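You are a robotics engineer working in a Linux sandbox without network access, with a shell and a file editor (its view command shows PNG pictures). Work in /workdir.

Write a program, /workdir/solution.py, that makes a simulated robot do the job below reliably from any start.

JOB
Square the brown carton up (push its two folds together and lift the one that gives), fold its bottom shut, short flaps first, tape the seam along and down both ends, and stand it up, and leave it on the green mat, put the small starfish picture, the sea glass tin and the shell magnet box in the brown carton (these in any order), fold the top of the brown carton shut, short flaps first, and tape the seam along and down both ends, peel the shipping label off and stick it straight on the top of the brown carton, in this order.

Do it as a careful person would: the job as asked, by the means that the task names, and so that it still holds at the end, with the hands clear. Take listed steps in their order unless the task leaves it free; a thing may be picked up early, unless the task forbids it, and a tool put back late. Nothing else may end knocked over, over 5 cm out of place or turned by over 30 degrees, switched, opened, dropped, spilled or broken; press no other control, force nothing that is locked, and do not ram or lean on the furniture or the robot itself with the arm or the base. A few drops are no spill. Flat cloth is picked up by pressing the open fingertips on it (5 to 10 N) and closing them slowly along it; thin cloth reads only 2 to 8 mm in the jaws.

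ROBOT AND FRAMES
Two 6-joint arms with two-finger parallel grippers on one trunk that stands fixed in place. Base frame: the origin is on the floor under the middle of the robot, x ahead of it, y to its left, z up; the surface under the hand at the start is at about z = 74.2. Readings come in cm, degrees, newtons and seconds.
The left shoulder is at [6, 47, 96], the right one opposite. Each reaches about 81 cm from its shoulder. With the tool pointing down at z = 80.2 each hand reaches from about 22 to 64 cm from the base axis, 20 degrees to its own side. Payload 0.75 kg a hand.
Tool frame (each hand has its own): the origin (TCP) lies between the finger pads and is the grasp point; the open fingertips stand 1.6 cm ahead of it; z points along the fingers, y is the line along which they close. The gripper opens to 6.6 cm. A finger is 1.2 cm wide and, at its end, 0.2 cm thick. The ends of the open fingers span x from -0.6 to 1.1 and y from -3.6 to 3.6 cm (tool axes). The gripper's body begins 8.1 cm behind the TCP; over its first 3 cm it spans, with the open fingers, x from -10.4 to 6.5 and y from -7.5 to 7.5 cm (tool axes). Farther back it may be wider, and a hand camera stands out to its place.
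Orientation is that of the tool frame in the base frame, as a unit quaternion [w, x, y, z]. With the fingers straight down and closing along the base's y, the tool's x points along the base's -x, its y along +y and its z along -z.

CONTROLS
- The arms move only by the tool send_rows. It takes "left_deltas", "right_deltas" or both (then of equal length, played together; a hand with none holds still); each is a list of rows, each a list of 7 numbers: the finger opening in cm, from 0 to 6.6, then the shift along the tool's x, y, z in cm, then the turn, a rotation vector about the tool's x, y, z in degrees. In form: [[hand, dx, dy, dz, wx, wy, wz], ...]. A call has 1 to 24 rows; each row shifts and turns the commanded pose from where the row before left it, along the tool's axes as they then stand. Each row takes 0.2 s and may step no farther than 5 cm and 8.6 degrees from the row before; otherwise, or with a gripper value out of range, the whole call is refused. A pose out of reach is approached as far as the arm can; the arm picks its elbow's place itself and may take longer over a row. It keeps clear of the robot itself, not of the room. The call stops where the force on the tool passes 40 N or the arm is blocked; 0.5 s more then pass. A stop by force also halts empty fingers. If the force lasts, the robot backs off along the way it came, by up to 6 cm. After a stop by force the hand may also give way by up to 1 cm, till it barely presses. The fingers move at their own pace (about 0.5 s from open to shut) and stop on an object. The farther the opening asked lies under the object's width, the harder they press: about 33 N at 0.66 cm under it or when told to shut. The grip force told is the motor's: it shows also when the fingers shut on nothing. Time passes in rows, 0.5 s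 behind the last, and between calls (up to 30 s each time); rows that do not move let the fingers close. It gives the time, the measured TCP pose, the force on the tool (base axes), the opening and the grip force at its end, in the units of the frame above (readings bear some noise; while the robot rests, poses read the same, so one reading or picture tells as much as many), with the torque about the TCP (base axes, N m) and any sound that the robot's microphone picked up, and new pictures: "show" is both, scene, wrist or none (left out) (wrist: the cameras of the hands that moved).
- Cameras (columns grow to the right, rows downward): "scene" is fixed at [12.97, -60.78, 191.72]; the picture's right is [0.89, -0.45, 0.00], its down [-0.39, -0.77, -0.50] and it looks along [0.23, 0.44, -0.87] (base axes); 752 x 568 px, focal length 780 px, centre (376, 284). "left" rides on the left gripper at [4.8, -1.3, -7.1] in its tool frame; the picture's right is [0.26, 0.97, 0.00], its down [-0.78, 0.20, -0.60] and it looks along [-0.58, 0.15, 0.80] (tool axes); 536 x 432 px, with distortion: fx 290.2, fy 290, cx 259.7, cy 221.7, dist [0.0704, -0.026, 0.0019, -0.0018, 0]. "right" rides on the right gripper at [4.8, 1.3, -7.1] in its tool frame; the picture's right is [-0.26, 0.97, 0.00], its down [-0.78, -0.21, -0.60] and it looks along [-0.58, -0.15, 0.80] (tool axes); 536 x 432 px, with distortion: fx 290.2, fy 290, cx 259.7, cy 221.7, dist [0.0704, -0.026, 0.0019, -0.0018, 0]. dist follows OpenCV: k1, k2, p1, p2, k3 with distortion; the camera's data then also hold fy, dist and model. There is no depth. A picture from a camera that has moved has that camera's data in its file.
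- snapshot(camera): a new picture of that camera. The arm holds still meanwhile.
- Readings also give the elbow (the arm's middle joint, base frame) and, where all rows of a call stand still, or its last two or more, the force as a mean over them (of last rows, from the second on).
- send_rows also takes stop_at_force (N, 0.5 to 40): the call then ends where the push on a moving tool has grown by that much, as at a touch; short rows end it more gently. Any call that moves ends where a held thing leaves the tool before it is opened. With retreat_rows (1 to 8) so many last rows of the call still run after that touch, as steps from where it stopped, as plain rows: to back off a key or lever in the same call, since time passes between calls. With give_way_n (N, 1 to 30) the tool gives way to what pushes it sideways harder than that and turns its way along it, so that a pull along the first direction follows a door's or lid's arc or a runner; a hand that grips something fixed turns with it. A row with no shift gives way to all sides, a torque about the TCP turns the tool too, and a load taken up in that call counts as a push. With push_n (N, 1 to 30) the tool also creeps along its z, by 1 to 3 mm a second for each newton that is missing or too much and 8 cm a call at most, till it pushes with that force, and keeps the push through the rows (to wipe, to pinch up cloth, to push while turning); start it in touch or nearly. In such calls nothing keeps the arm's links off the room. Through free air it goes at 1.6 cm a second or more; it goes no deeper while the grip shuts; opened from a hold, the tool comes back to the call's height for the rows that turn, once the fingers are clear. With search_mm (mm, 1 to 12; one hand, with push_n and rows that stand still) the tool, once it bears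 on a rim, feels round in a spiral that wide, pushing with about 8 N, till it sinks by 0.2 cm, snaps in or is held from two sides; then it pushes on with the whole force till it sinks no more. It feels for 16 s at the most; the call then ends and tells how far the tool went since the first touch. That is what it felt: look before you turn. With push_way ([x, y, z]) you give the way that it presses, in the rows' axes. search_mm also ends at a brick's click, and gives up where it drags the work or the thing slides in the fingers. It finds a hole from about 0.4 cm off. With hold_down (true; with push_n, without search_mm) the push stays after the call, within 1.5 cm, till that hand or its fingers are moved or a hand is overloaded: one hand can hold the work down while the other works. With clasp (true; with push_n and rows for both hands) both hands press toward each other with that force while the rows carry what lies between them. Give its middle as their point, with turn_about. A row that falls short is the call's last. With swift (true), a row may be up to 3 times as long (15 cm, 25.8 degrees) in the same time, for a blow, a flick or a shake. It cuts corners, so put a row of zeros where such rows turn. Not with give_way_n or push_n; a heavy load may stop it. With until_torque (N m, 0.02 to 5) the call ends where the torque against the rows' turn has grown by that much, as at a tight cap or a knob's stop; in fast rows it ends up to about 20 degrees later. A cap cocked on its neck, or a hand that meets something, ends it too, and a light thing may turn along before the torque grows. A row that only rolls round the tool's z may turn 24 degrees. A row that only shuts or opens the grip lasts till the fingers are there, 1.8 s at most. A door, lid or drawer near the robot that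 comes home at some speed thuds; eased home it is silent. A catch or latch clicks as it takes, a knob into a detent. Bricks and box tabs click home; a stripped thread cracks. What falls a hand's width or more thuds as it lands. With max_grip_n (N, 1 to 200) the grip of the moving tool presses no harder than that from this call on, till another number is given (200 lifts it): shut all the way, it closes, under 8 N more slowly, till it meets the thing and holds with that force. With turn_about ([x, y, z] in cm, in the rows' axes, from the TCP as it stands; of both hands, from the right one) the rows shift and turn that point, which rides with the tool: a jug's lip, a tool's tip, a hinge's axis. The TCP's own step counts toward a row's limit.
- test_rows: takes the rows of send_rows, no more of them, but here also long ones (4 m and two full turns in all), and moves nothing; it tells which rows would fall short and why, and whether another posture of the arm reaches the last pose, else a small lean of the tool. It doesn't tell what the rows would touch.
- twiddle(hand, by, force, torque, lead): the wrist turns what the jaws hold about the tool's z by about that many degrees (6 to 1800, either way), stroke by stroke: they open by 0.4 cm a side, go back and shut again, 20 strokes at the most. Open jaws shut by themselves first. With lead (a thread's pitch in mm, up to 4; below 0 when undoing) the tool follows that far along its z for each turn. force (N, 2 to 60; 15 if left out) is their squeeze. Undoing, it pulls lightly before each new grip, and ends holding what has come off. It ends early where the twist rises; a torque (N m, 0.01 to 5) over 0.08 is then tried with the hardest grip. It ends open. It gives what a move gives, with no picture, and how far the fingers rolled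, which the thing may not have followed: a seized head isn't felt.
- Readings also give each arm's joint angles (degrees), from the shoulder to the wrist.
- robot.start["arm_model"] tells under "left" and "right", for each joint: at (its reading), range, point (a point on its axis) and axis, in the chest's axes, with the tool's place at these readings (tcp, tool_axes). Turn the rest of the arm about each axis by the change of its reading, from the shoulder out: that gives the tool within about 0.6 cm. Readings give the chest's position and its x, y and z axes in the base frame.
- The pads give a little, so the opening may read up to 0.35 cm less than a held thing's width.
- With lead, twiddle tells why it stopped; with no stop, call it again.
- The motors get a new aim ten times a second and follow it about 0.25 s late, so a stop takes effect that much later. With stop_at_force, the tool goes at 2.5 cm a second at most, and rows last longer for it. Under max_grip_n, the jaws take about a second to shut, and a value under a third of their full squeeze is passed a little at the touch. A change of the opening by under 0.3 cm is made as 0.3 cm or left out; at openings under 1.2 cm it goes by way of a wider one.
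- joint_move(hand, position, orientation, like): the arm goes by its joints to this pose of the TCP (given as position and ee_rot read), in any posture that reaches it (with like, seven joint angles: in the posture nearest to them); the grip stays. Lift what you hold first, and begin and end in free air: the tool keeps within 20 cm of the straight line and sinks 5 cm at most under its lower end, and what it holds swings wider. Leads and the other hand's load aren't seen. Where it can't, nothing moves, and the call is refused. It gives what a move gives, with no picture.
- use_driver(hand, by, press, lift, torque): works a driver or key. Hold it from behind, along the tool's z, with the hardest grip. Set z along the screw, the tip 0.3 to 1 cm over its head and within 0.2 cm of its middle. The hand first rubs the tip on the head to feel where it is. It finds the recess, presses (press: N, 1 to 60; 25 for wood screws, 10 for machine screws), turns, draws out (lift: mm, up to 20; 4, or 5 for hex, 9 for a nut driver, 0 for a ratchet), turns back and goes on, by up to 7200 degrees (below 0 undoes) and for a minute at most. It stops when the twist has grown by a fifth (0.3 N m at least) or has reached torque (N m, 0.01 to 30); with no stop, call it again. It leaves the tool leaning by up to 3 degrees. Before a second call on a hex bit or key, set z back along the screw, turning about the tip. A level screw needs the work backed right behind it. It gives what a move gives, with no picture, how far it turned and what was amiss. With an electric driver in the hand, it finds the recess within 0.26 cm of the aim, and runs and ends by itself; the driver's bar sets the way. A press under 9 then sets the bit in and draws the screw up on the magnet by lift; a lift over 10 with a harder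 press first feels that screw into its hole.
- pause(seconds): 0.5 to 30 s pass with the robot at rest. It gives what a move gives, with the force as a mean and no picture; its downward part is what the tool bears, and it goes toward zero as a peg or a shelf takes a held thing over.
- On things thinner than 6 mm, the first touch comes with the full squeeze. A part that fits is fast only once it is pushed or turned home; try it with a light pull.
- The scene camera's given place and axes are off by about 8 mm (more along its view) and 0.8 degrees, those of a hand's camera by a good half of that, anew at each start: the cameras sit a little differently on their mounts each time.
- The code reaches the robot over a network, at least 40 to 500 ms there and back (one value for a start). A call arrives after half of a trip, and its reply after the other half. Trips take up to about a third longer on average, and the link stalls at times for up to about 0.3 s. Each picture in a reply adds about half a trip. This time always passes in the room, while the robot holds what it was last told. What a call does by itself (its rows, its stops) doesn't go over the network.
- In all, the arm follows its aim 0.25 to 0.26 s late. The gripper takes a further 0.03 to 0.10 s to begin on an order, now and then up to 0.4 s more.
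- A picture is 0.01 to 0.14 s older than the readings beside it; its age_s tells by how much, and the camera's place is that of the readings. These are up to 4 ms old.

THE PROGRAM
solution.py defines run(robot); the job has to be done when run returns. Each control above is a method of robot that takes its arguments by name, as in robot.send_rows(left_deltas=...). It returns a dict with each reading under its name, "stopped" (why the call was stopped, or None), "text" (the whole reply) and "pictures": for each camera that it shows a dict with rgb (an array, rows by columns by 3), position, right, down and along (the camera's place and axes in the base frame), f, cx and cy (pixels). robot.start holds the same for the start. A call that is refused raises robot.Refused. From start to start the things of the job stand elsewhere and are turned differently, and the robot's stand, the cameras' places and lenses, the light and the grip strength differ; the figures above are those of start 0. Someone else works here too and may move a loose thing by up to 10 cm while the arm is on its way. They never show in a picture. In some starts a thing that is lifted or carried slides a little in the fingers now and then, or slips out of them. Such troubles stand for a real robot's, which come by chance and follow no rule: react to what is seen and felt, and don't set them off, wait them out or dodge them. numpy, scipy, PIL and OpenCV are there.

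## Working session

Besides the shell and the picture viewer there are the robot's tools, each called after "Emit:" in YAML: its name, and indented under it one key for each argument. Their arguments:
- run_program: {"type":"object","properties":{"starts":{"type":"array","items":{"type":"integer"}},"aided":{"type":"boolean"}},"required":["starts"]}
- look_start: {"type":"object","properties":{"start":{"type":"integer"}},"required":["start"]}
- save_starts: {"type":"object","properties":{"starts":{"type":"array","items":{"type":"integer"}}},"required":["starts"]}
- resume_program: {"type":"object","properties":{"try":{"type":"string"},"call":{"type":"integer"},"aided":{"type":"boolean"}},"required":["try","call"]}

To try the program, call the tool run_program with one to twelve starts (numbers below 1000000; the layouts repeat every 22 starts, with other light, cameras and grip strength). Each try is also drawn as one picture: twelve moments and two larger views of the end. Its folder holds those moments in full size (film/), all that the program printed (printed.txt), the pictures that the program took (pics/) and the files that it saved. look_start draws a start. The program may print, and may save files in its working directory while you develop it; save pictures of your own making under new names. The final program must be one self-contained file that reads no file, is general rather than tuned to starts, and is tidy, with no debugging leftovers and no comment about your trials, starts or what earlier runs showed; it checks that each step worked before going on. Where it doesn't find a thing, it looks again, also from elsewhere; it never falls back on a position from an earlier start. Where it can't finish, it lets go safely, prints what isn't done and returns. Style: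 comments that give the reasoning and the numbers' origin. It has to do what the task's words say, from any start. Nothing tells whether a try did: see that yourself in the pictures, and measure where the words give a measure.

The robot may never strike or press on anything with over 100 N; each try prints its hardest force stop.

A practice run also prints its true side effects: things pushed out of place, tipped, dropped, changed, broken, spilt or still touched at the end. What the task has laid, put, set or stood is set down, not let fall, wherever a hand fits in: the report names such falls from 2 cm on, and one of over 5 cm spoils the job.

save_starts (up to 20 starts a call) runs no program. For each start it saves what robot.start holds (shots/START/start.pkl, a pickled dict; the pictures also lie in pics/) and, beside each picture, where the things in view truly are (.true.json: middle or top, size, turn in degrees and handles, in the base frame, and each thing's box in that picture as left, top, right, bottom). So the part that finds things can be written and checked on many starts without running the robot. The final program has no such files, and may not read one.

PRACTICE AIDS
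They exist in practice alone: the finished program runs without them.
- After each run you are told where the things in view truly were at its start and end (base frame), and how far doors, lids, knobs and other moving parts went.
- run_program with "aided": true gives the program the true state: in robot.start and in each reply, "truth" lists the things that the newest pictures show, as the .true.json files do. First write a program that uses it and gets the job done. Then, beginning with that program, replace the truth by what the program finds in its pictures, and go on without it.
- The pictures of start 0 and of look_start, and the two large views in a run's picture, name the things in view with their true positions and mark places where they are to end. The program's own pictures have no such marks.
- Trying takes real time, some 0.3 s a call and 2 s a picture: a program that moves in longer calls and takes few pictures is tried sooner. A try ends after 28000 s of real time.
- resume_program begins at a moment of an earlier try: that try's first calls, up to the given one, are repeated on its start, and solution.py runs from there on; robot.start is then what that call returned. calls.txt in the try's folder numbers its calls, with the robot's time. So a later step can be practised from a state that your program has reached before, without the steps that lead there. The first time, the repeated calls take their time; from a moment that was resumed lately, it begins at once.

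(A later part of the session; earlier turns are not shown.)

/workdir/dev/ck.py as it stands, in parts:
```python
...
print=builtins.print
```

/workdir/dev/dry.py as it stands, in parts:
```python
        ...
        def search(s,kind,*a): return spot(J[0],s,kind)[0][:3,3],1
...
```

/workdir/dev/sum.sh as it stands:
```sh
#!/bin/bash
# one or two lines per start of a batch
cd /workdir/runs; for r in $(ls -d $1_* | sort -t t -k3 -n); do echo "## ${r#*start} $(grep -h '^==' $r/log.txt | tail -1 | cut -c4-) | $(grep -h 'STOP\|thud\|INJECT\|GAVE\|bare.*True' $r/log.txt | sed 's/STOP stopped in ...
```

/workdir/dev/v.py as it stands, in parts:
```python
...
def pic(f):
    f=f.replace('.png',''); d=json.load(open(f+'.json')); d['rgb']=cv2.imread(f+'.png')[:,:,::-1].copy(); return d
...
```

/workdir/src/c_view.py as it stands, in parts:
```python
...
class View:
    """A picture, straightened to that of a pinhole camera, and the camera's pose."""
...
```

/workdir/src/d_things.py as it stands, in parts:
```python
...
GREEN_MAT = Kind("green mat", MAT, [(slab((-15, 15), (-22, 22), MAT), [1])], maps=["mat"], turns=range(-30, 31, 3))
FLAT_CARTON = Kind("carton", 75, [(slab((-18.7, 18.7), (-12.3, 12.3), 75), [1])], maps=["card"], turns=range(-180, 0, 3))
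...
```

Emit:
run_program:
  starts: [26,29,30,37,40,53,31,32,25,55,56,57]
  aided: true

```text
start 26: the program ran to its end; ended at 1648 s after 847 calls; force stops 0; side effects: none; picture: runs/079_start26/film.png
truly, at the start (base frame, cm): brown carton middle [47.9, 6.5, 74.4], turned -98.0 degrees; green mat top [42.8, -1.5, 74.2], turned -90.0 degrees; small starfish picture middle [35.3, 29.3, 75.6], turned 162.0 degrees; brown carton inside top [43.7, 7.1, 82.0], turned -98.0 degrees; sea glass tin middle [27.9, 41.2, 75.8], turned -70.0 degrees; shell magnet box middle [38.1, 39.6, 75.6], turned -152.0 degrees; shipping label middle [51.8, 29.3, 81.5], turned -79.0 degrees; brown carton back bottom flap middle [37.1, -7.1, 75.3], turned to 0.0 degrees (shut 90.0, open 0.0); brown carton front bottom flap middle [39.3, 7.7, 74.4], turned to 0.0 degrees (shut 90.0, open 0.0); brown carton right bottom flap middle [37.0, -10.6, 74.6], turned to -0.0 degrees (shut 90.0, open 0.0); brown carton left bottom flap middle [40.2, 11.2, 75.0], turned to 0.0 degrees (shut 90.0, open 0.0); brown carton back wall middle [45.7, -8.4, 75.3], turned to 178.0 degrees (shut 90.0, open 0.0); label feeder middle [54.4, 29.8, 77.7], turned -79.0 degrees; brown carton right wall middle [45.2, -11.9, 74.6], turned to 2.0 degrees (shut 90.0, open 0.0); brown carton left wall middle [48.4, 9.9, 75.0], turned to 2.0 degrees (shut 90.0, open 0.0); brown carton back top flap middle [54.2, -9.6, 75.3], turned to 0.0 degrees (shut 90.0, open 0.0)
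truly, at the end (base frame, cm): shipping label middle [41.5, -1.1, 84.2], turned -148.0 degrees; blue tape gun middle [38.0, -42.8, 76.9], turned 30.0 degrees
truly, parts that move: brown carton back bottom flap turns from 90 (shut) to 0 (open) degrees: 0 at the start, -7.7 to 90.3 on the way, 90 at the end; brown carton front bottom flap turns from 90 (shut) to 0 (open) degrees: 0 at the start, -2.8 to 90.4 on the way, 90 at the end; brown carton right bottom flap turns from 90 (shut) to 0 (open) degrees: -0 at the start, -0.9 to 143.9 on the way, 89.7 at the end; brown carton left bottom flap turns from 90 (shut) to 0 (open) degrees: 0 at the start, 0 to 143.1 on the way, 89.7 at the end; brown carton back wall turns from 90 (shut) to 0 (open) degrees: 178 at the start, 54 to 178 on the way, 90.4 at the end; brown carton right wall turns from 90 (shut) to 0 (open) degrees: 2 at the start, 2 to 98.1 on the way, 89.6 at the end; brown carton left wall turns from 90 (shut) to 0 (open) degrees: 2 at the start, 2 to 126 on the way, 89.6 at the end; brown carton back top flap turns from 90 (shut) to 0 (open) degrees: 0 at the start, -110.6 to 90.3 on the way, 90.2 at the end

start 29: the program ran to its end; ended at 1664 s after 859 calls; force stops 0; side effects: none; picture: runs/079_start29/film.png
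truly, at the start (base frame, cm): brown carton middle [47.6, -3.5, 74.4], turned -98.0 degrees; green mat top [47.8, -6.5, 74.2], turned -90.0 degrees; small starfish picture middle [34.0, 24.7, 75.6], turned -88.0 degrees; brown carton inside top [43.4, -2.9, 82.0], turned -98.0 degrees; sea glass tin middle [33.1, 36.7, 75.8], turned 51.0 degrees; shell magnet box middle [43.6, 24.9, 75.6], turned -105.0 degrees; shipping label middle [67.3, 18.4, 81.5], turned -74.0 degrees; brown carton back bottom flap middle [37.0, -17.1, 75.3], turned to 0.0 degrees (shut 90.0, open 0.0); brown carton front bottom flap middle [39.0, -2.3, 74.4], turned to 0.0 degrees (shut 90.0, open 0.0); brown carton left bottom flap middle [39.9, 1.1, 75.0], turned to 0.0 degrees (shut 90.0, open 0.0); brown carton back wall middle [45.5, -18.3, 75.3], turned to 178.0 degrees (shut 90.0, open 0.0); brown carton left wall middle [48.1, 0.0, 75.0], turned to 2.0 degrees (shut 90.0, open 0.0); brown carton back top flap middle [54.1, -19.5, 75.3], turned to 0.0 degrees (shut 90.0, open 0.0); brown carton front top flap middle [56.1, -4.7, 74.4], turned to 0.0 degrees (shut 90.0, open 0.0); brown carton left top flap middle [56.2, -1.1, 75.0], turned to 0.0 degrees (shut 90.0, open 0.0); blue tape gun middle [49.0, -42.3, 76.9], turned 17.0 degrees
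truly, at the end (base frame, cm): brown carton middle [47.6, -2.2, 79.2], turned -48.0 degrees; green mat top [47.8, -6.5, 74.2], turned -90.0 degrees; small starfish picture middle [47.1, -12.3, 76.5], turned -136.0 degrees; brown carton inside top [41.9, -7.3, 75.0], turned -48.0 degrees; sea glass tin middle [42.3, -7.6, 76.3], turned -94.0 degrees; shell magnet box middle [37.2, -2.7, 76.5], turned 41.0 degrees; shipping label middle [67.3, 18.4, 81.5], turned -74.0 degrees
truly, parts that move: brown carton back bottom flap turns from 90 (shut) to 0 (open) degrees: 0 at the start, -4.7 to 90.3 on the way, 90 at the end; brown carton front bottom flap turns from 90 (shut) to 0 (open) degrees: 0 at the start, -4 to 90.3 on the way, 90 at the end; brown carton left bottom flap turns from 90 (shut) to 0 (open) degrees: 0 at the start, -0.9 to 142.5 on the way, 89.7 at the end; brown carton back wall turns from 90 (shut) to 0 (open) degrees: 178 at the start, 53.7 to 178 on the way, 90.6 at the end; brown carton left wall turns from 90 (shut) to 0 (open) degrees: 2 at the start, 2 to 126.3 on the way, 89.4 at the end; brown carton back top flap turns from 90 (shut) to 0 (open) degrees: 0 at the start, -108.2 to 90.3 on the way, 46.4 at the end; brown carton front top flap turns from 90 (shut) to 0 (open) degrees: 0 at the start, -103.6 to 90.3 on the way, 46.6 at the end; brown carton left top flap turns from 90 (shut) to 0 (open) degrees: 0 at the start, -1 to 135.5 on the way, 87.1 at the end
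Trouble on the way to fold: the path is out of the right arm's range.
Trouble on the way to fold2: the path is out of the right arm's range.
Trouble on the way to fold2: the path is out of the right arm's range.
Trouble on the way to fold2: the path is out of the right arm's range.

start 30: the program ran to its end; ended at 1819 s after 1033 calls; force stops 0; side effects: none; picture: runs/079_start30/film.png
truly, at the start (base frame, cm): brown carton middle [43.1, -3.3, 74.4], turned -115.0 degrees; green mat top [42.8, -1.5, 74.2], turned -90.0 degrees; small starfish picture middle [38.7, 35.8, 75.6], turned 94.0 degrees; brown carton inside top [39.3, -1.5, 82.0], turned -115.0 degrees; sea glass tin middle [28.2, 27.5, 75.8], turned 57.0 degrees; shell magnet box middle [54.1, 34.1, 75.6], turned 95.0 degrees; shipping label middle [66.0, 25.1, 81.5], turned -74.0 degrees; brown carton front bottom flap middle [35.3, 0.4, 74.4], turned to 0.0 degrees (shut 90.0, open 0.0); brown carton left bottom flap middle [37.1, 3.4, 75.0], turned to 0.0 degrees (shut 90.0, open 0.0); brown carton back bottom flap middle [28.8, -13.1, 75.3], turned to 0.0 degrees (shut 90.0, open 0.0); brown carton left wall middle [44.6, -0.1, 75.0], turned to 2.0 degrees (shut 90.0, open 0.0); brown carton back wall middle [36.6, -16.8, 75.3], turned to 178.0 degrees (shut 90.0, open 0.0); brown carton right bottom flap middle [27.7, -16.5, 74.6], turned to -0.0 degrees (shut 90.0, open 0.0); brown carton right wall middle [35.1, -20.0, 74.6], turned to 2.0 degrees (shut 90.0, open 0.0); brown carton left top flap middle [52.0, -3.7, 75.0], turned to 0.0 degrees (shut 90.0, open 0.0); brown carton front top flap middle [50.8, -7.0, 74.4], turned to 0.0 degrees (shut 90.0,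 open 0.0)
truly, at the end (base frame, cm): brown carton middle [31.4, -15.4, 86.6], turned -46.0 degrees; small starfish picture middle [38.7, 35.8, 75.6], turned 94.0 degrees; brown carton inside top [36.9, -10.1, 90.8], turned -46.0 degrees; sea glass tin middle [28.2, 27.5, 75.8], turned 57.0 degrees; shell magnet box middle [54.1, 34.1, 75.6], turned 95.0 degrees; shipping label middle [66.0, 25.1, 81.5], turned -74.0 degrees
truly, parts that move: brown carton front bottom flap turns from 90 (shut) to 0 (open) degrees: 0 at the start, -3.1 to 90.3 on the way, 90.2 at the end; brown carton left bottom flap turns from 90 (shut) to 0 (open) degrees: 0 at the start, -0.5 to 142.7 on the way, 90 at the end; brown carton back bottom flap turns from 90 (shut) to 0 (open) degrees: 0 at the start, -6 to 90.3 on the way, 90.3 at the end; brown carton left wall turns from 90 (shut) to 0 (open) degrees: 2 at the start, 2 to 124.4 on the way, 87.4 at the end; brown carton back wall turns from 90 (shut) to 0 (open) degrees: 178 at the start, 55.6 to 178 on the way, 92.6 at the end; brown carton right bottom flap turns from 90 (shut) to 0 (open) degrees: -0 at the start, -1.2 to 144.4 on the way, 90 at the end; brown carton right wall turns from 90 (shut) to 0 (open) degrees: 2 at the start, 2 to 96.6 on the way, 87.4 at the end; brown carton left top flap turns from 90 (shut) to 0 (open) degrees: 0 at the start, 0 to 0 on the way, 0 at the end
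Trouble on the way to fold: the tape does not reach down both ends.
Trouble on the way to fold: the tape could not be got to stick.
Trouble on the way to fold: the path is out of the right arm's range.

start 37: the program ran to its end; ended at 1613 s after 956 calls; force stops 0; side effects: none; picture: runs/079_start37/film.png
truly, at the start (base frame, cm): brown carton middle [44.1, -5.3, 74.4], turned -108.0 degrees; green mat top [47.8, -6.5, 74.2], turned -90.0 degrees; small starfish picture middle [44.9, 22.7, 75.6], turned -11.0 degrees; brown carton inside top [40.1, -4.0, 82.0], turned -108.0 degrees; sea glass tin middle [34.0, 24.7, 75.8], turned -68.0 degrees; shell magnet box middle [43.9, 32.1, 75.6], turned 165.0 degrees; shipping label middle [58.0, 25.9, 81.5], turned -56.0 degrees; label feeder middle [60.1, 27.3, 77.7], turned -56.0 degrees; brown carton front bottom flap middle [35.9, -2.6, 74.4], turned to 0.0 degrees (shut 90.0, open 0.0); brown carton back bottom flap middle [31.3, -16.9, 75.3], turned to 0.0 degrees (shut 90.0, open 0.0); brown carton left bottom flap middle [37.3, 0.6, 75.0], turned to 0.0 degrees (shut 90.0, open 0.0); brown carton right bottom flap middle [30.6, -20.3, 74.6], turned to -0.0 degrees (shut 90.0, open 0.0); brown carton left wall middle [45.2, -1.9, 75.0], turned to 2.0 degrees (shut 90.0, open 0.0); brown carton back wall middle [39.5, -19.5, 75.3], turned to 178.0 degrees (shut 90.0, open 0.0); brown carton right wall middle [38.4, -22.9, 74.6], turned to 2.0 degrees (shut 90.0, open 0.0); brown carton left top flap middle [53.0, -4.4, 75.0], turned to 0.0 degrees (shut 90.0, open 0.0)
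truly, at the end (base frame, cm): brown carton middle [36.7, 9.3, 86.6], turned -111.0 degrees; green mat top [47.8, -6.5, 74.2], turned -90.0 degrees; small starfish picture middle [44.9, 22.7, 75.6], turned -11.0 degrees; brown carton inside top [43.9, 6.5, 90.8], turned -111.0 degrees; sea glass tin middle [34.0, 24.7, 75.8], turned -68.0 degrees; shell magnet box middle [43.9, 32.1, 75.6], turned 165.0 degrees; shipping label middle [58.0, 25.9, 81.5], turned -56.0 degrees
truly, parts that move: brown carton front bottom flap turns from 90 (shut) to 0 (open) degrees: 0 at the start, -4.3 to 90.3 on the way, 53.3 at the end; brown carton back bottom flap turns from 90 (shut) to 0 (open) degrees: 0 at the start, -7.2 to 90.3 on the way, 53.1 at the end; brown carton left bottom flap turns from 90 (shut) to 0 (open) degrees: 0 at the start, 0 to 90 on the way, 88.8 at the end; brown carton right bottom flap turns from 90 (shut) to 0 (open) degrees: -0 at the start, -1.2 to 145.4 on the way, 88.8 at the end; brown carton left wall turns from 90 (shut) to 0 (open) degrees: 2 at the start, 2 to 126.6 on the way, 87.4 at the end; brown carton back wall turns from 90 (shut) to 0 (open) degrees: 178 at the start, 53.4 to 178 on the way, 92.6 at the end; brown carton right wall turns from 90 (shut) to 0 (open) degrees: 2 at the start, 2 to 126.6 on the way, 87.4 at the end; brown carton left top flap turns from 90 (shut) to 0 (open) degrees: 0 at the start, 0 to 0 on the way, 0 at the end
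Trouble on the way to fold: the tape could not be got to stick.
Trouble on the way to fold: the tape could not be got to stick.
Trouble on the way to fold: the path is out of the right arm's range.

start 40: the program ran to its end; ended at 1719 s after 799 calls; force stops 0; side effects: none; picture: runs/079_start40/film.png
truly, at the start (base frame, cm): brown carton middle [48.2, 3.7, 74.4], turned -104.0 degrees; green mat top [42.8, -1.5, 74.2], turned -90.0 degrees; small starfish picture middle [39.5, 33.1, 75.6], turned -62.0 degrees; sea glass tin middle [40.5, 45.2, 75.8], turned 135.0 degrees; shell magnet box middle [28.1, 31.2, 75.6], turned 142.0 degrees; shipping label middle [56.5, 29.3, 81.5], turned -113.0 degrees; brown carton back bottom flap middle [36.2, -8.8, 75.3], turned to 0.0 degrees (shut 90.0, open 0.0); brown carton back wall middle [44.5, -10.9, 75.3], turned to 178.0 degrees (shut 90.0, open 0.0); brown carton front bottom flap middle [39.8, 5.8, 74.4], turned to 0.0 degrees (shut 90.0, open 0.0); brown carton left bottom flap middle [41.0, 9.1, 75.0], turned to 0.0 degrees (shut 90.0, open 0.0); brown carton left wall middle [49.0, 7.1, 75.0], turned to 2.0 degrees (shut 90.0, open 0.0); brown carton back top flap middle [52.9, -13.0, 75.3], turned to 0.0 degrees (shut 90.0, open 0.0); brown carton right top flap middle [51.7, -16.3, 74.6], turned to -0.0 degrees (shut 90.0, open 0.0); brown carton front top flap middle [56.5, 1.6, 74.4], turned to 0.0 degrees (shut 90.0, open 0.0); brown carton left top flap middle [57.0, 5.1, 75.0], turned to 0.0 degrees (shut 90.0, open 0.0); label feeder middle [58.9, 28.3, 77.7], turned -113.0 degrees
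truly, at the end (base frame, cm): brown carton middle [47.8, 2.3, 79.2], turned -58.0 degrees; shipping label middle [41.3, -1.4, 84.2], turned -148.0 degrees
truly, parts that move: brown carton back bottom flap turns from 90 (shut) to 0 (open) degrees: 0 at the start, -7 to 90.3 on the way, 90 at the end; brown carton back wall turns from 90 (shut) to 0 (open) degrees: 178 at the start, 53.4 to 178 on the way, 90.9 at the end; brown carton front bottom flap turns from 90 (shut) to 0 (open) degrees: 0 at the start, -2.5 to 90.3 on the way, 90 at the end; brown carton left bottom flap turns from 90 (shut) to 0 (open) degrees: 0 at the start, -0.6 to 143.4 on the way, 89.7 at the end; brown carton left wall turns from 90 (shut) to 0 (open) degrees: 2 at the start, 2 to 126.6 on the way, 89.1 at the end; brown carton back top flap turns from 90 (shut) to 0 (open) degrees: 0 at the start, -112.4 to 90.3 on the way, 90.2 at the end; brown carton right top flap turns from 90 (shut) to 0 (open) degrees: -0 at the start, -1.6 to 139.3 on the way, 89.9 at the end; brown carton front top flap turns from 90 (shut) to 0 (open) degrees: 0 at the start, -108 to 90.3 on the way, 90.2 at the end

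start 53: the program ran to its end; ended at 1706 s after 902 calls; force stops 0; side effects: order label is still touched; order label does not stay where it was left; picture: runs/079_start53/film.png
truly, at the start (base frame, cm): brown carton middle [39.0, 5.4, 74.4], turned -100.0 degrees; green mat top [37.8, -1.5, 74.2], turned -90.0 degrees; small starfish picture middle [23.9, 28.3, 75.6], turned 3.0 degrees; brown carton inside top [34.9, 6.1, 82.0], turned -100.0 degrees; sea glass tin middle [33.1, 40.5, 75.8], turned 101.0 degrees; shell magnet box middle [52.8, 42.5, 75.6], turned 115.0 degrees; shipping label middle [48.2, 29.4, 81.5], turned -91.0 degrees; brown carton back bottom flap middle [27.9, -7.9, 75.3], turned to 0.0 degrees (shut 90.0, open 0.0); brown carton front bottom flap middle [30.5, 6.9, 74.4], turned to 0.0 degrees (shut 90.0, open 0.0); brown carton left bottom flap middle [31.5, 10.3, 75.0], turned to 0.0 degrees (shut 90.0, open 0.0); brown carton back wall middle [36.4, -9.4, 75.3], turned to 178.0 degrees (shut 90.0, open 0.0); brown carton right bottom flap middle [27.7, -11.4, 74.6], turned to -0.0 degrees (shut 90.0, open 0.0); brown carton left wall middle [39.6, 8.9, 75.0], turned to 2.0 degrees (shut 90.0, open 0.0); brown carton right wall middle [35.8, -12.8, 74.6], turned to 2.0 degrees (shut 90.0, open 0.0); brown carton back top flap middle [44.9, -10.9, 75.3], turned to 0.0 degrees (shut 90.0, open 0.0); label feeder middle [50.8, 29.3, 77.7], turned -91.0 degrees
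truly, at the end (base frame, cm): brown carton middle [43.4, 2.0, 79.2], turned -57.0 degrees; shipping label middle [23.6, 72.8, 90.6], turned 135.0 degrees
truly, parts that move: brown carton back bottom flap turns from 90 (shut) to 0 (open) degrees: 0 at the start, -8.4 to 90.3 on the way, 90 at the end; brown carton front bottom flap turns from 90 (shut) to 0 (open) degrees: 0 at the start, -4.8 to 90.3 on the way, 90 at the end; brown carton left bottom flap turns from 90 (shut) to 0 (open) degrees: 0 at the start, -1.5 to 142.7 on the way, 89.7 at the end; brown carton back wall turns from 90 (shut) to 0 (open) degrees: 178 at the start, 53.9 to 178 on the way, 90 at the end; brown carton right bottom flap turns from 90 (shut) to 0 (open) degrees: -0 at the start, -1.8 to 143.2 on the way, 89.7 at the end; brown carton left wall turns from 90 (shut) to 0 (open) degrees: 2 at the start, 2 to 126.1 on the way, 90 at the end; brown carton right wall turns from 90 (shut) to 0 (open) degrees: 2 at the start, 2 to 126.1 on the way, 90 at the end; brown carton back top flap turns from 90 (shut) to 0 (open) degrees: 0 at the start, -107.9 to 90.3 on the way, 90 at the end
Trouble on the way to peel: the shipping label was not found.
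Trouble on the way to peel: the path is out of the left arm's range.
Trouble on the way to peel: the path is out of the left arm's range.

start 31: the program ran to its end; ended at 994 s after 523 calls; force stops 1, the hardest at 40 N; side effects: none; picture: runs/079_start31/film.png
truly, at the start (base frame, cm): brown carton middle [39.0, 5.4, 74.4], turned -100.0 degrees; green mat top [37.8, -1.5, 74.2], turned -90.0 degrees; small starfish picture middle [23.9, 28.3, 75.6], turned 3.0 degrees; brown carton inside top [34.9, 6.1, 82.0], turned -100.0 degrees; sea glass tin middle [33.1, 40.5, 75.8], turned 101.0 degrees; shell magnet box middle [52.8, 42.5, 75.6], turned 115.0 degrees; shipping label middle [48.2, 29.4, 81.5], turned -91.0 degrees; brown carton front bottom flap middle [30.5, 6.9, 74.4], turned to 0.0 degrees (shut 90.0, open 0.0); brown carton left bottom flap middle [31.5, 10.3, 75.0], turned to 0.0 degrees (shut 90.0, open 0.0); brown carton back bottom flap middle [27.9, -7.9, 75.3], turned to 0.0 degrees (shut 90.0, open 0.0); brown carton left wall middle [39.6, 8.9, 75.0], turned to 2.0 degrees (shut 90.0, open 0.0); brown carton back wall middle [36.4, -9.4, 75.3], turned to 178.0 degrees (shut 90.0, open 0.0); brown carton right bottom flap middle [27.7, -11.4, 74.6], turned to -0.0 degrees (shut 90.0, open 0.0); brown carton right wall middle [35.8, -12.8, 74.6], turned to 2.0 degrees (shut 90.0, open 0.0); label feeder middle [50.8, 29.3, 77.7], turned -91.0 degrees; brown carton left top flap middle [47.7, 7.4, 75.0], turned to 0.0 degrees (shut 90.0, open 0.0)
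truly, at the end (base frame, cm): brown carton middle [42.8, -4.9, 74.4], turned -109.0 degrees; green mat top [37.8, -1.5, 74.2], turned -90.0 degrees; small starfish picture middle [23.9, 28.3, 75.6], turned 3.0 degrees; brown carton inside top [38.9, -3.6, 82.0], turned -109.0 degrees; sea glass tin middle [33.1, 40.5, 75.8], turned 101.0 degrees; shell magnet box middle [52.8, 42.5, 75.6], turned 115.0 degrees; shipping label middle [48.2, 29.4, 81.5], turned -92.0 degrees
truly, parts that move: brown carton front bottom flap turns from 90 (shut) to 0 (open) degrees: 0 at the start, 0 to 0.1 on the way, 0.1 at the end; brown carton left bottom flap turns from 90 (shut) to 0 (open) degrees: 0 at the start, 0 to 0 on the way, 0 at the end; brown carton back bottom flap turns from 90 (shut) to 0 (open) degrees: 0 at the start, -0.5 to 0 on the way, -0.5 at the end; brown carton left wall turns from 90 (shut) to 0 (open) degrees: 2 at the start, 2 to 2 on the way, 2 at the end; brown carton back wall turns from 90 (shut) to 0 (open) degrees: 178 at the start, 178 to 178 on the way, 178 at the end; brown carton right bottom flap turns from 90 (shut) to 0 (open) degrees: -0 at the start, -0 to 0.8 on the way, 0.8 at the end; brown carton right wall turns from 90 (shut) to 0 (open) degrees: 2 at the start, 2 to 2 on the way, 2 at the end; brown carton left top flap turns from 90 (shut) to 0 (open) degrees: 0 at the start, 0 to 0 on the way, 0 at the end
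Trouble on the way to square: the carton did not square up.
Trouble on the way to square: the carton did not square up.
Trouble on the way to square: the arm was stopped: stopped in row 4 (left hand): the force on the tool passed its limit at 40 N (the readings are from after the stop); the commanded pose is now the measured one.

start 32: the program ran to its end; ended at 1705 s after 833 calls; force stops 0; side effects: none; picture: runs/079_start32/film.png
truly, at the start (base frame, cm): brown carton middle [47.2, -1.3, 74.4], turned -96.0 degrees; green mat top [47.8, -6.5, 74.2], turned -90.0 degrees; small starfish picture middle [47.0, 25.7, 75.6], turned -17.0 degrees; brown carton inside top [43.0, -0.9, 82.0], turned -96.0 degrees; sea glass tin middle [65.1, 40.3, 75.8], turned 73.0 degrees; shell magnet box middle [38.4, 36.3, 75.6], turned 125.0 degrees; shipping label middle [60.0, 26.4, 81.5], turned -97.0 degrees; brown carton front bottom flap middle [38.6, -0.4, 74.4], turned to 0.0 degrees (shut 90.0, open 0.0); brown carton left bottom flap middle [39.4, 3.1, 75.0], turned to 0.0 degrees (shut 90.0, open 0.0); brown carton back bottom flap middle [37.0, -15.3, 75.3], turned to 0.0 degrees (shut 90.0, open 0.0); brown carton right bottom flap middle [37.0, -18.8, 74.6], turned to -0.0 degrees (shut 90.0, open 0.0); brown carton left wall middle [47.6, 2.2, 75.0], turned to 2.0 degrees (shut 90.0, open 0.0); brown carton back wall middle [45.6, -16.2, 75.3], turned to 178.0 degrees (shut 90.0, open 0.0); label feeder middle [62.6, 26.0, 77.7], turned -97.0 degrees; brown carton right wall middle [45.2, -19.7, 74.6], turned to 2.0 degrees (shut 90.0, open 0.0); brown carton left top flap middle [55.8, 1.3, 75.0], turned to 0.0 degrees (shut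 90.0, open 0.0)
truly, at the end (base frame, cm): brown carton middle [52.7, -2.9, 79.2], turned -59.0 degrees; shipping label middle [45.6, -7.0, 84.2], turned -148.0 degrees
truly, parts that move: brown carton front bottom flap turns from 90 (shut) to 0 (open) degrees: 0 at the start, -3.1 to 90.3 on the way, 90 at the end; brown carton left bottom flap turns from 90 (shut) to 0 (open) degrees: 0 at the start, -0.8 to 142.5 on the way, 89.7 at the end; brown carton back bottom flap turns from 90 (shut) to 0 (open) degrees: 0 at the start, -8 to 90.3 on the way, 90 at the end; brown carton right bottom flap turns from 90 (shut) to 0 (open) degrees: -0 at the start, -0.7 to 144.5 on the way, 89.7 at the end; brown carton left wall turns from 90 (shut) to 0 (open) degrees: 2 at the start, 2 to 126.3 on the way, 89.4 at the end; brown carton back wall turns from 90 (shut) to 0 (open) degrees: 178 at the start, 53.7 to 178 on the way, 90.5 at the end; brown carton right wall turns from 90 (shut) to 0 (open) degrees: 2 at the start, 2 to 126.3 on the way, 89.5 at the end; brown carton left top flap turns from 90 (shut) to 0 (open) degrees: 0 at the start, -2.1 to 135.4 on the way, 89.9 at the end

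start 25: the program ran to its end; ended at 1777 s after 828 calls; force stops 0; side effects: none; picture: runs/079_start25/film.png
truly, at the start (base frame, cm): brown carton middle [46.1, -3.0, 74.4], turned -112.0 degrees; green mat top [42.8, -1.5, 74.2], turned -90.0 degrees; small starfish picture middle [28.0, 27.9, 75.6], turned 35.0 degrees; brown carton inside top [42.3, -1.4, 82.0], turned -112.0 degrees; sea glass tin middle [40.2, 39.9, 75.8], turned -37.0 degrees; shell magnet box middle [47.4, 26.9, 75.6], turned 166.0 degrees; shipping label middle [67.1, 25.9, 81.5], turned -105.0 degrees; brown carton back bottom flap middle [32.5, -13.5, 75.3], turned to 0.0 degrees (shut 90.0, open 0.0); brown carton front bottom flap middle [38.2, 0.3, 74.4], turned to 0.0 degrees (shut 90.0, open 0.0); brown carton left bottom flap middle [39.9, 3.4, 75.0], turned to 0.0 degrees (shut 90.0, open 0.0); brown carton back wall middle [40.4, -16.8, 75.3], turned to 178.0 degrees (shut 90.0, open 0.0); brown carton right bottom flap middle [31.5, -16.9, 74.6], turned to -0.0 degrees (shut 90.0, open 0.0); brown carton left wall middle [47.5, 0.3, 75.0], turned to 2.0 degrees (shut 90.0, open 0.0); brown carton right wall middle [39.1, -20.1, 74.6], turned to 2.0 degrees (shut 90.0, open 0.0); brown carton back top flap middle [48.4, -20.1, 75.3], turned to 0.0 degrees (shut 90.0, open 0.0); brown carton front top flap middle [54.1, -6.2, 74.4], turned to 0.0 degrees (shut 90.0, open 0.0)
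truly, at the end (base frame, cm): brown carton middle [48.1, 2.0, 79.2], turned -59.0 degrees; shipping label middle [41.8, -1.7, 84.2], turned -149.0 degrees
truly, parts that move: brown carton back bottom flap turns from 90 (shut) to 0 (open) degrees: 0 at the start, -5.7 to 90.3 on the way, 90 at the end; brown carton front bottom flap turns from 90 (shut) to 0 (open) degrees: 0 at the start, -2.9 to 90.4 on the way, 90 at the end; brown carton left bottom flap turns from 90 (shut) to 0 (open) degrees: 0 at the start, -0.4 to 143.2 on the way, 89.7 at the end; brown carton back wall turns from 90 (shut) to 0 (open) degrees: 178 at the start, 54.5 to 178 on the way, 90.4 at the end; brown carton right bottom flap turns from 90 (shut) to 0 (open) degrees: -0 at the start, -0.9 to 143.5 on the way, 89.7 at the end; brown carton left wall turns from 90 (shut) to 0 (open) degrees: 2 at the start, 2 to 125.5 on the way, 89.6 at the end; brown carton right wall turns from 90 (shut) to 0 (open) degrees: 2 at the start, 2 to 125.5 on the way, 89.6 at the end; brown carton back top flap turns from 90 (shut) to 0 (open) degrees: 0 at the start, -108.7 to 90.3 on the way, 90.1 at the end

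start 55: the program ran to its end; ended at 1276 s after 639 calls; force stops 0; side effects: order gun is still touched; picture: runs/079_start55/film.png
truly, at the start (base frame, cm): brown carton middle [46.2, -2.1, 74.4], turned -84.0 degrees; green mat top [47.8, -6.5, 74.2], turned -90.0 degrees; small starfish picture middle [49.4, 43.0, 75.6], turned -138.0 degrees; brown carton inside top [42.0, -2.6, 82.0], turned -84.0 degrees; sea glass tin middle [40.4, 26.8, 75.8], turned -147.0 degrees; shell magnet box middle [51.3, 27.5, 75.6], turned -33.0 degrees; shipping label middle [62.7, 25.6, 81.5], turned -68.0 degrees; brown carton left bottom flap middle [37.6, 0.5, 75.0], turned to 0.0 degrees (shut 90.0, open 0.0); brown carton front bottom flap middle [37.6, -3.0, 74.4], turned to 0.0 degrees (shut 90.0, open 0.0); brown carton back bottom flap middle [39.2, -17.9, 75.3], turned to 0.0 degrees (shut 90.0, open 0.0); brown carton left wall middle [45.8, 1.4, 75.0], turned to 2.0 degrees (shut 90.0, open 0.0); label feeder middle [65.1, 26.6, 77.7], turned -68.0 degrees; brown carton right bottom flap middle [40.0, -21.4, 74.6], turned to -0.0 degrees (shut 90.0, open 0.0); brown carton back wall middle [47.8, -17.0, 75.3], turned to 178.0 degrees (shut 90.0, open 0.0); brown carton left top flap middle [54.0, 2.3, 75.0], turned to 0.0 degrees (shut 90.0, open 0.0); brown carton right wall middle [48.2, -20.5, 74.6], turned to 2.0 degrees (shut 90.0, open 0.0)
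truly, at the end (base frame, cm): brown carton middle [32.5, -11.6, 86.6], turned -50.0 degrees; small starfish picture middle [49.4, 43.0, 75.6], turned -138.0 degrees; brown carton inside top [38.3, -6.7, 90.8], turned -50.0 degrees; sea glass tin middle [40.4, 26.8, 75.8], turned -147.0 degrees; shell magnet box middle [51.3, 27.5, 75.6], turned -33.0 degrees; shipping label middle [62.7, 25.6, 81.5], turned -68.0 degrees; blue tape gun middle [62.0, -56.6, 89.9], turned 8.0 degrees; brown carton left bottom flap middle [33.7, -1.4, 91.0], turned to 90.0 degrees (shut 90.0, open 0.0); brown carton left wall middle [31.4, 1.6, 86.6], turned to 87.4 degrees (shut 90.0, open 0.0); brown carton front bottom flap middle [35.4, -9.2, 91.4], turned to 90.3 degrees (shut 90.0, open 0.0); brown carton back bottom flap middle [41.7, -4.7, 91.4], turned to 90.3 degrees (shut 90.0, open 0.0); brown carton left top flap middle [31.4, 1.6, 78.4], turned to 0.0 degrees (shut 90.0, open 0.0); brown carton back wall middle [44.7, -2.3, 86.6], turned to 92.6 degrees (shut 90.0, open 0.0); brown carton right bottom flap middle [43.4, -12.5, 91.0], turned to 90.0 degrees (shut 90.0, open 0.0); brown carton front top flap middle [32.5, -11.6, 78.0], turned to 1.5 degrees (shut 90.0, open 0.0); brown carton back top flap middle [44.7, -2.2, 78.0], turned to -0.4 degrees (shut 90.0, open 0.0)
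truly, parts that move: brown carton left bottom flap turns from 90 (shut) to 0 (open) degrees: 0 at the start, -1.6 to 141.4 on the way, 90 at the end; brown carton front bottom flap turns from 90 (shut) to 0 (open) degrees: 0 at the start, -2.2 to 90.3 on the way, 90.3 at the end; brown carton back bottom flap turns from 90 (shut) to 0 (open) degrees: 0 at the start, -5.6 to 90.3 on the way, 90.3 at the end; brown carton left wall turns from 90 (shut) to 0 (open) degrees: 2 at the start, 2 to 127.3 on the way, 87.4 at the end; brown carton right bottom flap turns from 90 (shut) to 0 (open) degrees: -0 at the start, -0.4 to 142.4 on the way, 90 at the end; brown carton back wall turns from 90 (shut) to 0 (open) degrees: 178 at the start, 52.7 to 178 on the way, 92.6 at the end; brown carton left top flap turns from 90 (shut) to 0 (open) degrees: 0 at the start, 0 to 0 on the way, 0 at the end; brown carton right wall turns from 90 (shut) to 0 (open) degrees: 2 at the start, 2 to 127.3 on the way, 87.4 at the end
Trouble on the way to fold: the tape does not reach down both ends.
Trouble on the way to fold: the arm was stopped: stopped in row 3 (right hand): the arm was blocked; the commanded pose is now the measured one.
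Trouble on the way to fold: the arm was stopped: stopped in row 7 (right hand): the arm was blocked; the commanded pose is now the measured one.
Trouble on the way to fold: the arm was stopped: stopped in row 5 (right hand): the arm was blocked; the commanded pose is now the measured one.

start 56: the program ran to its end; ended at 1849 s after 838 calls; force stops 0; side effects: none; picture: runs/079_start56/film.png
truly, at the start (base frame, cm): brown carton middle [49.2, -4.4, 74.4], turned -92.0 degrees; green mat top [47.8, -6.5, 74.2], turned -90.0 degrees; small starfish picture middle [50.7, 25.1, 75.6], turned -150.0 degrees; brown carton inside top [45.0, -4.3, 82.0], turned -92.0 degrees; sea glass tin middle [33.8, 22.3, 75.8], turned -131.0 degrees; shell magnet box middle [48.9, 42.4, 75.6], turned -93.0 degrees; shipping label middle [66.1, 23.4, 81.5], turned -88.0 degrees; brown carton left bottom flap middle [41.1, -0.6, 75.0], turned to 0.0 degrees (shut 90.0, open 0.0); brown carton front bottom flap middle [40.6, -4.1, 74.4], turned to 0.0 degrees (shut 90.0, open 0.0); brown carton back bottom flap middle [40.0, -19.1, 75.3], turned to 0.0 degrees (shut 90.0, open 0.0); brown carton left wall middle [49.3, -0.9, 75.0], turned to 2.0 degrees (shut 90.0, open 0.0); brown carton right bottom flap middle [40.3, -22.6, 74.6], turned to -0.0 degrees (shut 90.0, open 0.0); label feeder middle [68.7, 23.5, 77.7], turned -88.0 degrees; brown carton back wall middle [48.6, -19.4, 75.3], turned to 178.0 degrees (shut 90.0, open 0.0); brown carton left top flap middle [57.6, -1.2, 75.0], turned to 0.0 degrees (shut 90.0, open 0.0); brown carton front top flap middle [57.8, -4.7, 74.4], turned to 0.0 degrees (shut 90.0, open 0.0)
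truly, at the end (base frame, cm): brown carton middle [52.5, -1.9, 79.2], turned -57.0 degrees; shipping label middle [46.3, -6.3, 84.2], turned -147.0 degrees
truly, parts that move: brown carton left bottom flap turns from 90 (shut) to 0 (open) degrees: 0 at the start, -0.8 to 142.4 on the way, 89.7 at the end; brown carton front bottom flap turns from 90 (shut) to 0 (open) degrees: 0 at the start, -3.5 to 90.3 on the way, 90 at the end; brown carton back bottom flap turns from 90 (shut) to 0 (open) degrees: 0 at the start, -7.6 to 90.3 on the way, 90 at the end; brown carton left wall turns from 90 (shut) to 0 (open) degrees: 2 at the start, 2 to 124.5 on the way, 89.3 at the end; brown carton right bottom flap turns from 90 (shut) to 0 (open) degrees: -0 at the start, -0 to 90.1 on the way, 89.7 at the end; brown carton back wall turns from 90 (shut) to 0 (open) degrees: 178 at the start, 55.5 to 178 on the way, 90.7 at the end; brown carton left top flap turns from 90 (shut) to 0 (open) degrees: 0 at the start, -1.4 to 135.4 on the way, 89.9 at the end; brown carton front top flap turns from 90 (shut) to 0 (open) degrees: 0 at the start, -97.8 to 90.3 on the way, 90.2 at the end

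start 57: the program ran to its end; ended at 78 s after 55 calls; force stops 0; side effects: none; picture: runs/079_start57/film.png
truly, at the start (base frame, cm): brown carton middle [38.5, 3.3, 74.4], turned -83.0 degrees; green mat top [37.8, -1.5, 74.2], turned -90.0 degrees; small starfish picture middle [36.7, 28.8, 75.6], turned 48.0 degrees; brown carton inside top [34.3, 2.8, 82.0], turned -83.0 degrees; sea glass tin middle [24.5, 46.6, 75.8], turned 160.0 degrees; shell magnet box middle [37.8, 42.9, 75.6], turned 3.0 degrees; shipping label middle [54.4, 30.7, 81.5], turned -97.0 degrees; brown carton front bottom flap middle [30.0, 2.2, 74.4], turned to 0.0 degrees (shut 90.0, open 0.0); brown carton left bottom flap middle [29.9, 5.7, 75.0], turned to 0.0 degrees (shut 90.0, open 0.0); brown carton back bottom flap middle [31.8, -12.7, 75.3], turned to 0.0 degrees (shut 90.0, open 0.0); brown carton left wall middle [38.1, 6.7, 75.0], turned to 2.0 degrees (shut 90.0, open 0.0); brown carton back wall middle [40.3, -11.6, 75.3], turned to 178.0 degrees (shut 90.0, open 0.0); brown carton left top flap middle [46.3, 7.7, 75.0], turned to 0.0 degrees (shut 90.0, open 0.0); brown carton front top flap middle [47.1, 4.3, 74.4], turned to 0.0 degrees (shut 90.0, open 0.0); brown carton back top flap middle [48.9, -10.6, 75.3], turned to 0.0 degrees (shut 90.0, open 0.0); label feeder middle [57.0, 30.4, 77.7], turned -97.0 degrees
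truly, at the end (base frame, cm): brown carton middle [38.5, 3.3, 74.4], turned -83.0 degrees; green mat top [37.8, -1.5, 74.2], turned -90.0 degrees; small starfish picture middle [36.7, 28.8, 75.6], turned 48.0 degrees; brown carton inside top [34.3, 2.8, 82.0], turned -83.0 degrees; sea glass tin middle [24.5, 46.6, 75.8], turned 160.0 degrees; shell magnet box middle [37.8, 42.9, 75.6], turned 3.0 degrees; shipping label middle [54.4, 30.7, 81.5], turned -97.0 degrees
truly, parts that move: brown carton front bottom flap turns from 90 (shut) to 0 (open) degrees: 0 at the start, 0 to 0 on the way, 0 at the end; brown carton left bottom flap turns from 90 (shut) to 0 (open) degrees: 0 at the start, 0 to 0 on the way, 0 at the end; brown carton back bottom flap turns from 90 (shut) to 0 (open) degrees: 0 at the start, 0 to 0 on the way, 0 at the end; brown carton left wall turns from 90 (shut) to 0 (open) degrees: 2 at the start, 2 to 2 on the way, 2 at the end; brown carton back wall turns from 90 (shut) to 0 (open) degrees: 178 at the start, 178 to 178 on the way, 178 at the end; brown carton left top flap turns from 90 (shut) to 0 (open) degrees: 0 at the start, 0 to 0 on the way, 0 at the end; brown carton front top flap turns from 90 (shut) to 0 (open) degrees: 0 at the start, 0 to 0 on the way, 0 at the end; brown carton back top flap turns from 90 (shut) to 0 (open) degrees: 0 at the start, 0 to 0 on the way, 0 at the end
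Trouble on the way to start: the mat with the flat carton was not found.
Trouble on the way to start: the mat with the flat carton was not found.
Trouble on the way to start: the mat with the flat carton was not found.
```

```bash
cd /workdir; dev/sum.sh 079 | cut -c1-250; cat runs/079_start57/log.txt | head -30; ls runs/079_start57/pics
```

```text
## 25 end call 828 t 1776 |    feeder bare True;
## 26 end call 846 t 1648 |    feeder bare True;
## 29 tape2 call 847 t 1639 | 486  thud;486  22 (right: LEFT;GAVE UP fold2;
close_end _tape tape_up bring_gun_home approach travel Trouble the path is out of the right arm's range
close_end _tape tape_up take_gun bring_gun_home approach travel Trouble the path is out of the right arm's range
close_end _tape tape_up take_gun bring_gun_home approach travel Trouble the path is out of the right arm's range
close_end _tape tape_up take_gun bring_gun_home approach travel Trouble the path is out of the right arm's range
## 30 tape call 927 t 1627 |    bare left True;GAVE UP fold;
close_end Trouble the tape does not reach down both ends
close_end _tape tape_up Trouble the tape could not be got to stick
close_end _tape tape_up put_gun_back release_handle go Trouble the path is out of the right arm's range
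## 31 square call 113 t 245 | 514  4 (left: the force on the tool passed its limit at 40 N;GAVE UP square;
square_up Trouble the carton did not square up
square_up Trouble the carton did not square up
square_up press play Trouble the arm was stopped: stopped in row 4 (left hand): the force on the tool passed its limit at 40 N (the readings are from after the stop); the commande
## 32 end call 833 t 1704 |    feeder bare True;
## 37 tape call 593 t 1061 | GAVE UP fold;
close_end _tape tape_up Trouble the tape could not be got to stick
close_end _tape tape_up Trouble the tape could not be got to stick
close_end fold_shut fold_long_flaps reach_for_carton approach travel Trouble the path is out of the right arm's range
## 40 end call 799 t 1719 |    feeder bare True;
## 53 peel call 756 t 1456 | GAVE UP peel;
peel_label reach_for survey Trouble the shipping label was not found
peel_label reach_for approach travel Trouble the path is out of the left arm's range
peel_label reach_for approach travel Trouble the path is out of the left arm's range
## 55 tape call 529 t 1088 |    bare left True;619  6 (right: the arm was blocked;620  4 (right: the arm was blocked;621  3 (right: the arm was blocked;629  8 (right: the arm was blocked;630  5 (right: the arm was blocked;631  7 (right: the arm was b
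close_end Trouble the tape does not reach down both ends
close_end _tape tape_up tape_seam approach travel trace play Shortfall the arm was stopped: stopped in row 3 (right hand): the arm was blocked; the commanded pose is now the measured one
back_off put_gun_back approach travel trace play Shortfall the arm was stopped: stopped in row 7 (right hand): the arm was blocked; the commanded pose is now the measured one
back_off put_gun_back approach travel trace play Shortfall the arm was stopped: stopped in row 5 (right hand): the arm was blocked; the commanded pose is now the measured one
## 56 end call 838 t 1848 |    feeder bare True;
## 57 start call 0 t 0 | GAVE UP start;
get_ready find_mat Trouble the mat with the flat carton was not found
get_ready find_mat Trouble the mat with the flat carton was not found
get_ready find_mat Trouble the mat with the flat carton was not found
start None 
== start call 0 t 0
   find_mat raised the mat with the flat carton was not found
TROUBLE get_ready find_mat Trouble the mat with the flat carton was not found
14  l[  6.2  76.  107.5] e[ 0.   0.1 -0.6] F[0 0 1] g6.61
    T  C[38.5, 3.3, 74.4] y-83 t0
15  l[  6.1  71.7 113. ] e[-0.1  0.1 -0.6] F[ 0  0 -2] g6.61
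16  r[  5.9 -76.1 107.6] e[-0.  -0.1 -0.7] F[0 1 1] g6.61
17  r[  5.9 -71.7 113.2] e[-0.1 -0.2 -0.5] F[-1  0 -2] g6.61
   backed off 19
   find_mat raised the mat with the flat carton was not found
TROUBLE get_ready find_mat Trouble the mat with the flat carton was not found
32  l[  5.8  76.  107.5] e[-0.1  0.1 -0.7] F[0 0 2] g6.61
33  l[  5.9  71.6 112.9] e[ 0.1  0.1 -0.7] F[-1  0 -2] g6.61
34  r[  5.8 -76.4 108.1] e[ 0.  -0.2 -0.4] F[0 1 0] g6.61
35  r[  5.7 -72.  113.3] e[-0.  -0.2 -0.6] F[ 0 -1 -3] g6.61
   backed off 37
   find_mat raised the mat with the flat carton was not found
TROUBLE get_ready find_mat Trouble the mat with the flat carton was not found
50  l[  5.8  76.1 107.6] e[-0.   0.1 -0.6] F[-1  0  1] g6.61
51  l[  5.9  71.6 113. ] e[-0.   0.1 -0.6] F[ 1  1 -1] g6.61
52  r[  5.9 -76.5 108.3] e[-0.  -0.2 -0.3] F[0 1 1] g6.61
53  r[  5.8 -71.8 113.4] e[-0.1 -0.  -0.6] F[ 0  0 -3] g6.61
   backed off 55
GAVE UP start
000_left.json
000_left.png
000_right.json
000_right.png
000_scene.json
000_scene.png
008_scene.json
008_scene.png
013_scene.json
013_scene.png
030_scene.json
030_scene.png
035_scene.json
035_scene.png
052_scene.json
052_scene.png
057_scene.json
057_scene.png
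```

View /workdir/runs/079_start57/pics/008_scene.png

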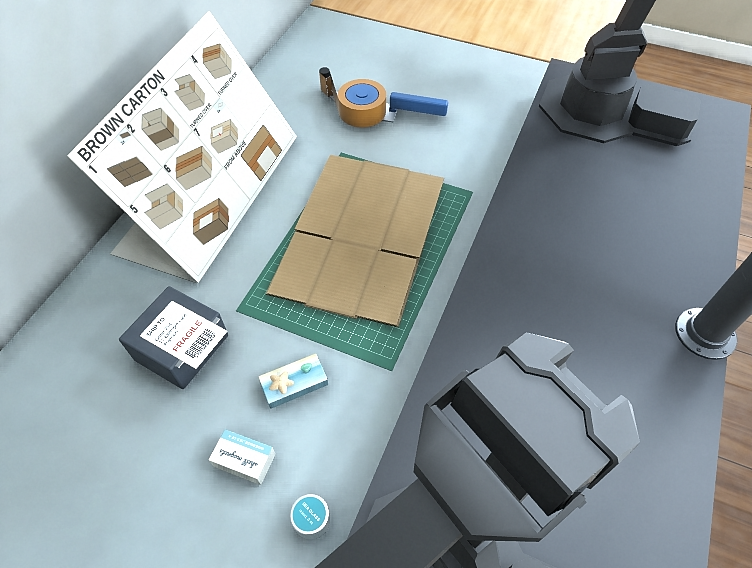

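```bash
cd /workdir && cat dev/v.py | head -30; cat > tmp/q1.py <<'E'
exec(open('/workdir/dev/ck.py').read())
v=View(pic('runs/079_start57/pics/008_scene.png'))
np.set_printoptions(precision=2)
for n,(x,y) in dict(mat=(300,325),mat2=(455,200),card=(380,200),table=(150,430),table2=(470,110),white=(240,160),tape=(360,120),handle=(420,100)).items():
    print(n,v.rgb[y,x],[round(float(np.median(m[y-2:y+3,x-2:x+3])),2) for m in (v.shade,v.redness,v.blueness,v.green,v.card,v.blue,v.orange)])
mat,s=v.search(GREEN_MAT,(45,0),25,GREEN_MAT.turns,0.5); flat,s2=v.search(FLAT_CARTON,mat,18,FLAT_CARTON.turns,0.5); print(mat,s,flat,s2)
cv2.imwrite('tmp/m.png',np.uint8(np.dstack([v.blue,v.green,v.card])*255))
E
python3 tmp/q1.py
```

```text
import sys,json,pickle,glob,time,os
os.chdir('/workdir')
for f in sorted(glob.glob('src/[a-y]_*.py')): exec(compile(open(f).read(),f,'exec'))
np.set_printoptions(precision=2, suppress=True, linewidth=200)
def pic(f):
    f=f.replace('.png',''); d=json.load(open(f+'.json')); d['rgb']=cv2.imread(f+'.png')[:,:,::-1].copy(); return d
def things(s): return {t['name']:t for t in json.load(open(f'shots/{s}/pics/000_scene.true.json'))['things']}
def overlay(v,parts,col=(255,0,255)):
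    im=v.rgb.copy(); p=v.paint(parts); e=cv2.morphologyEx(p,cv2.MORPH_GRADIENT,np.ones((2,2)))>0; im[e]=col; return im
def mont(ims,cols,sc=1,out='tmp/m.png'):
    ims=[cv2.resize(i,None,fx=sc,fy=sc,interpolation=cv2.INTER_AREA if sc<1 else cv2.INTER_CUBIC) for i in ims]; h=max(i.shape[0] for i in ims); w=max(i.shape[1] for i in ims)
    M=np.zeros((h*((len(ims)+cols-1)//cols),w*cols,3),'u1')
    for k,i in enumerate(ims): M[k//cols*h:k//cols*h+i.shape[0],k%cols*w:k%cols*w+i.shape[1]]=i
    cv2.imwrite(out,M[:,:,::-1])
def flat_truth(T):
    t=T['brown carton inside']; R=rot(Z,t['yaw']); c=vec(*t['top'])+R@vec(7.5,4.24,0); return Carton('lying',c[0],c[1],t['yaw'],2)
mat [ 67 125 111] [2.41, -0.49, -0.1, 1.0, 0.0, 0.0, 0.0]
mat2 [ 63 115 103] [2.37, -0.47, -0.09, 1.0, 0.0, 0.0, 0.0]
card [174 155 119] [2.53, 0.11, -0.25, 0.0, 0.8, 0.0, 0.0]
table [175 196 205] [2.65, -0.11, 0.04, 0.0, 0.0, 0.0, 0.0]
table2 [207 234 245] [2.73, -0.12, 0.04, 0.0, 0.0, 0.0, 0.0]
white [255 255 255] [2.79, 0.0, 0.0, 0.0, 0.0, 0.0, 0.0]
tape [139  99  51] [2.29, 0.31, -0.6, 0.35, 1.0, 0.0, 1.0]
handle [ 84 130 192] [2.47, -0.39, 0.36, 0.0, 0.0, 1.0, 0.0]
[36.5  0.5  0. ] 0.49279964 [ 37.81  -2.38 -84.  ] 0.8150757
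```

Emit:
save_starts:
  starts: [57,66,67,68,69,70,71,72,73,74,75,76,77,78,79,80,81,82,83,84]

```text
shots/57: start.pkl, pics/000_scene.true.json, pics/000_right.true.json, pics/000_left.true.json
shots/66: start.pkl, pics/000_scene.true.json, pics/000_right.true.json, pics/000_left.true.json
shots/67: start.pkl, pics/000_scene.true.json, pics/000_right.true.json, pics/000_left.true.json
shots/68: start.pkl, pics/000_scene.true.json, pics/000_right.true.json, pics/000_left.true.json
shots/69: start.pkl, pics/000_scene.true.json, pics/000_right.true.json, pics/000_left.true.json
shots/70: start.pkl, pics/000_scene.true.json, pics/000_right.true.json, pics/000_left.true.json
shots/71: start.pkl, pics/000_scene.true.json, pics/000_right.true.json, pics/000_left.true.json
shots/72: start.pkl, pics/000_scene.true.json, pics/000_right.true.json, pics/000_left.true.json
shots/73: start.pkl, pics/000_scene.true.json, pics/000_right.true.json, pics/000_left.true.json
shots/74: start.pkl, pics/000_scene.true.json, pics/000_right.true.json, pics/000_left.true.json
shots/75: start.pkl, pics/000_scene.true.json, pics/000_right.true.json, pics/000_left.true.json
shots/76: start.pkl, pics/000_scene.true.json, pics/000_right.true.json, pics/000_left.true.json
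shots/77: start.pkl, pics/000_scene.true.json, pics/000_right.true.json, pics/000_left.true.json
shots/78: start.pkl, pics/000_scene.true.json, pics/000_right.true.json, pics/000_left.true.json
shots/79: start.pkl, pics/000_scene.true.json, pics/000_right.true.json, pics/000_left.true.json
shots/80: start.pkl, pics/000_scene.true.json, pics/000_right.true.json, pics/000_left.true.json
shots/81: start.pkl, pics/000_scene.true.json, pics/000_right.true.json, pics/000_left.true.json
shots/82: start.pkl, pics/000_scene.true.json, pics/000_right.true.json, pics/000_left.true.json
shots/83: start.pkl, pics/000_scene.true.json, pics/000_right.true.json, pics/000_left.true.json
shots/84: start.pkl, pics/000_scene.true.json, pics/000_right.true.json, pics/000_left.true.json
```

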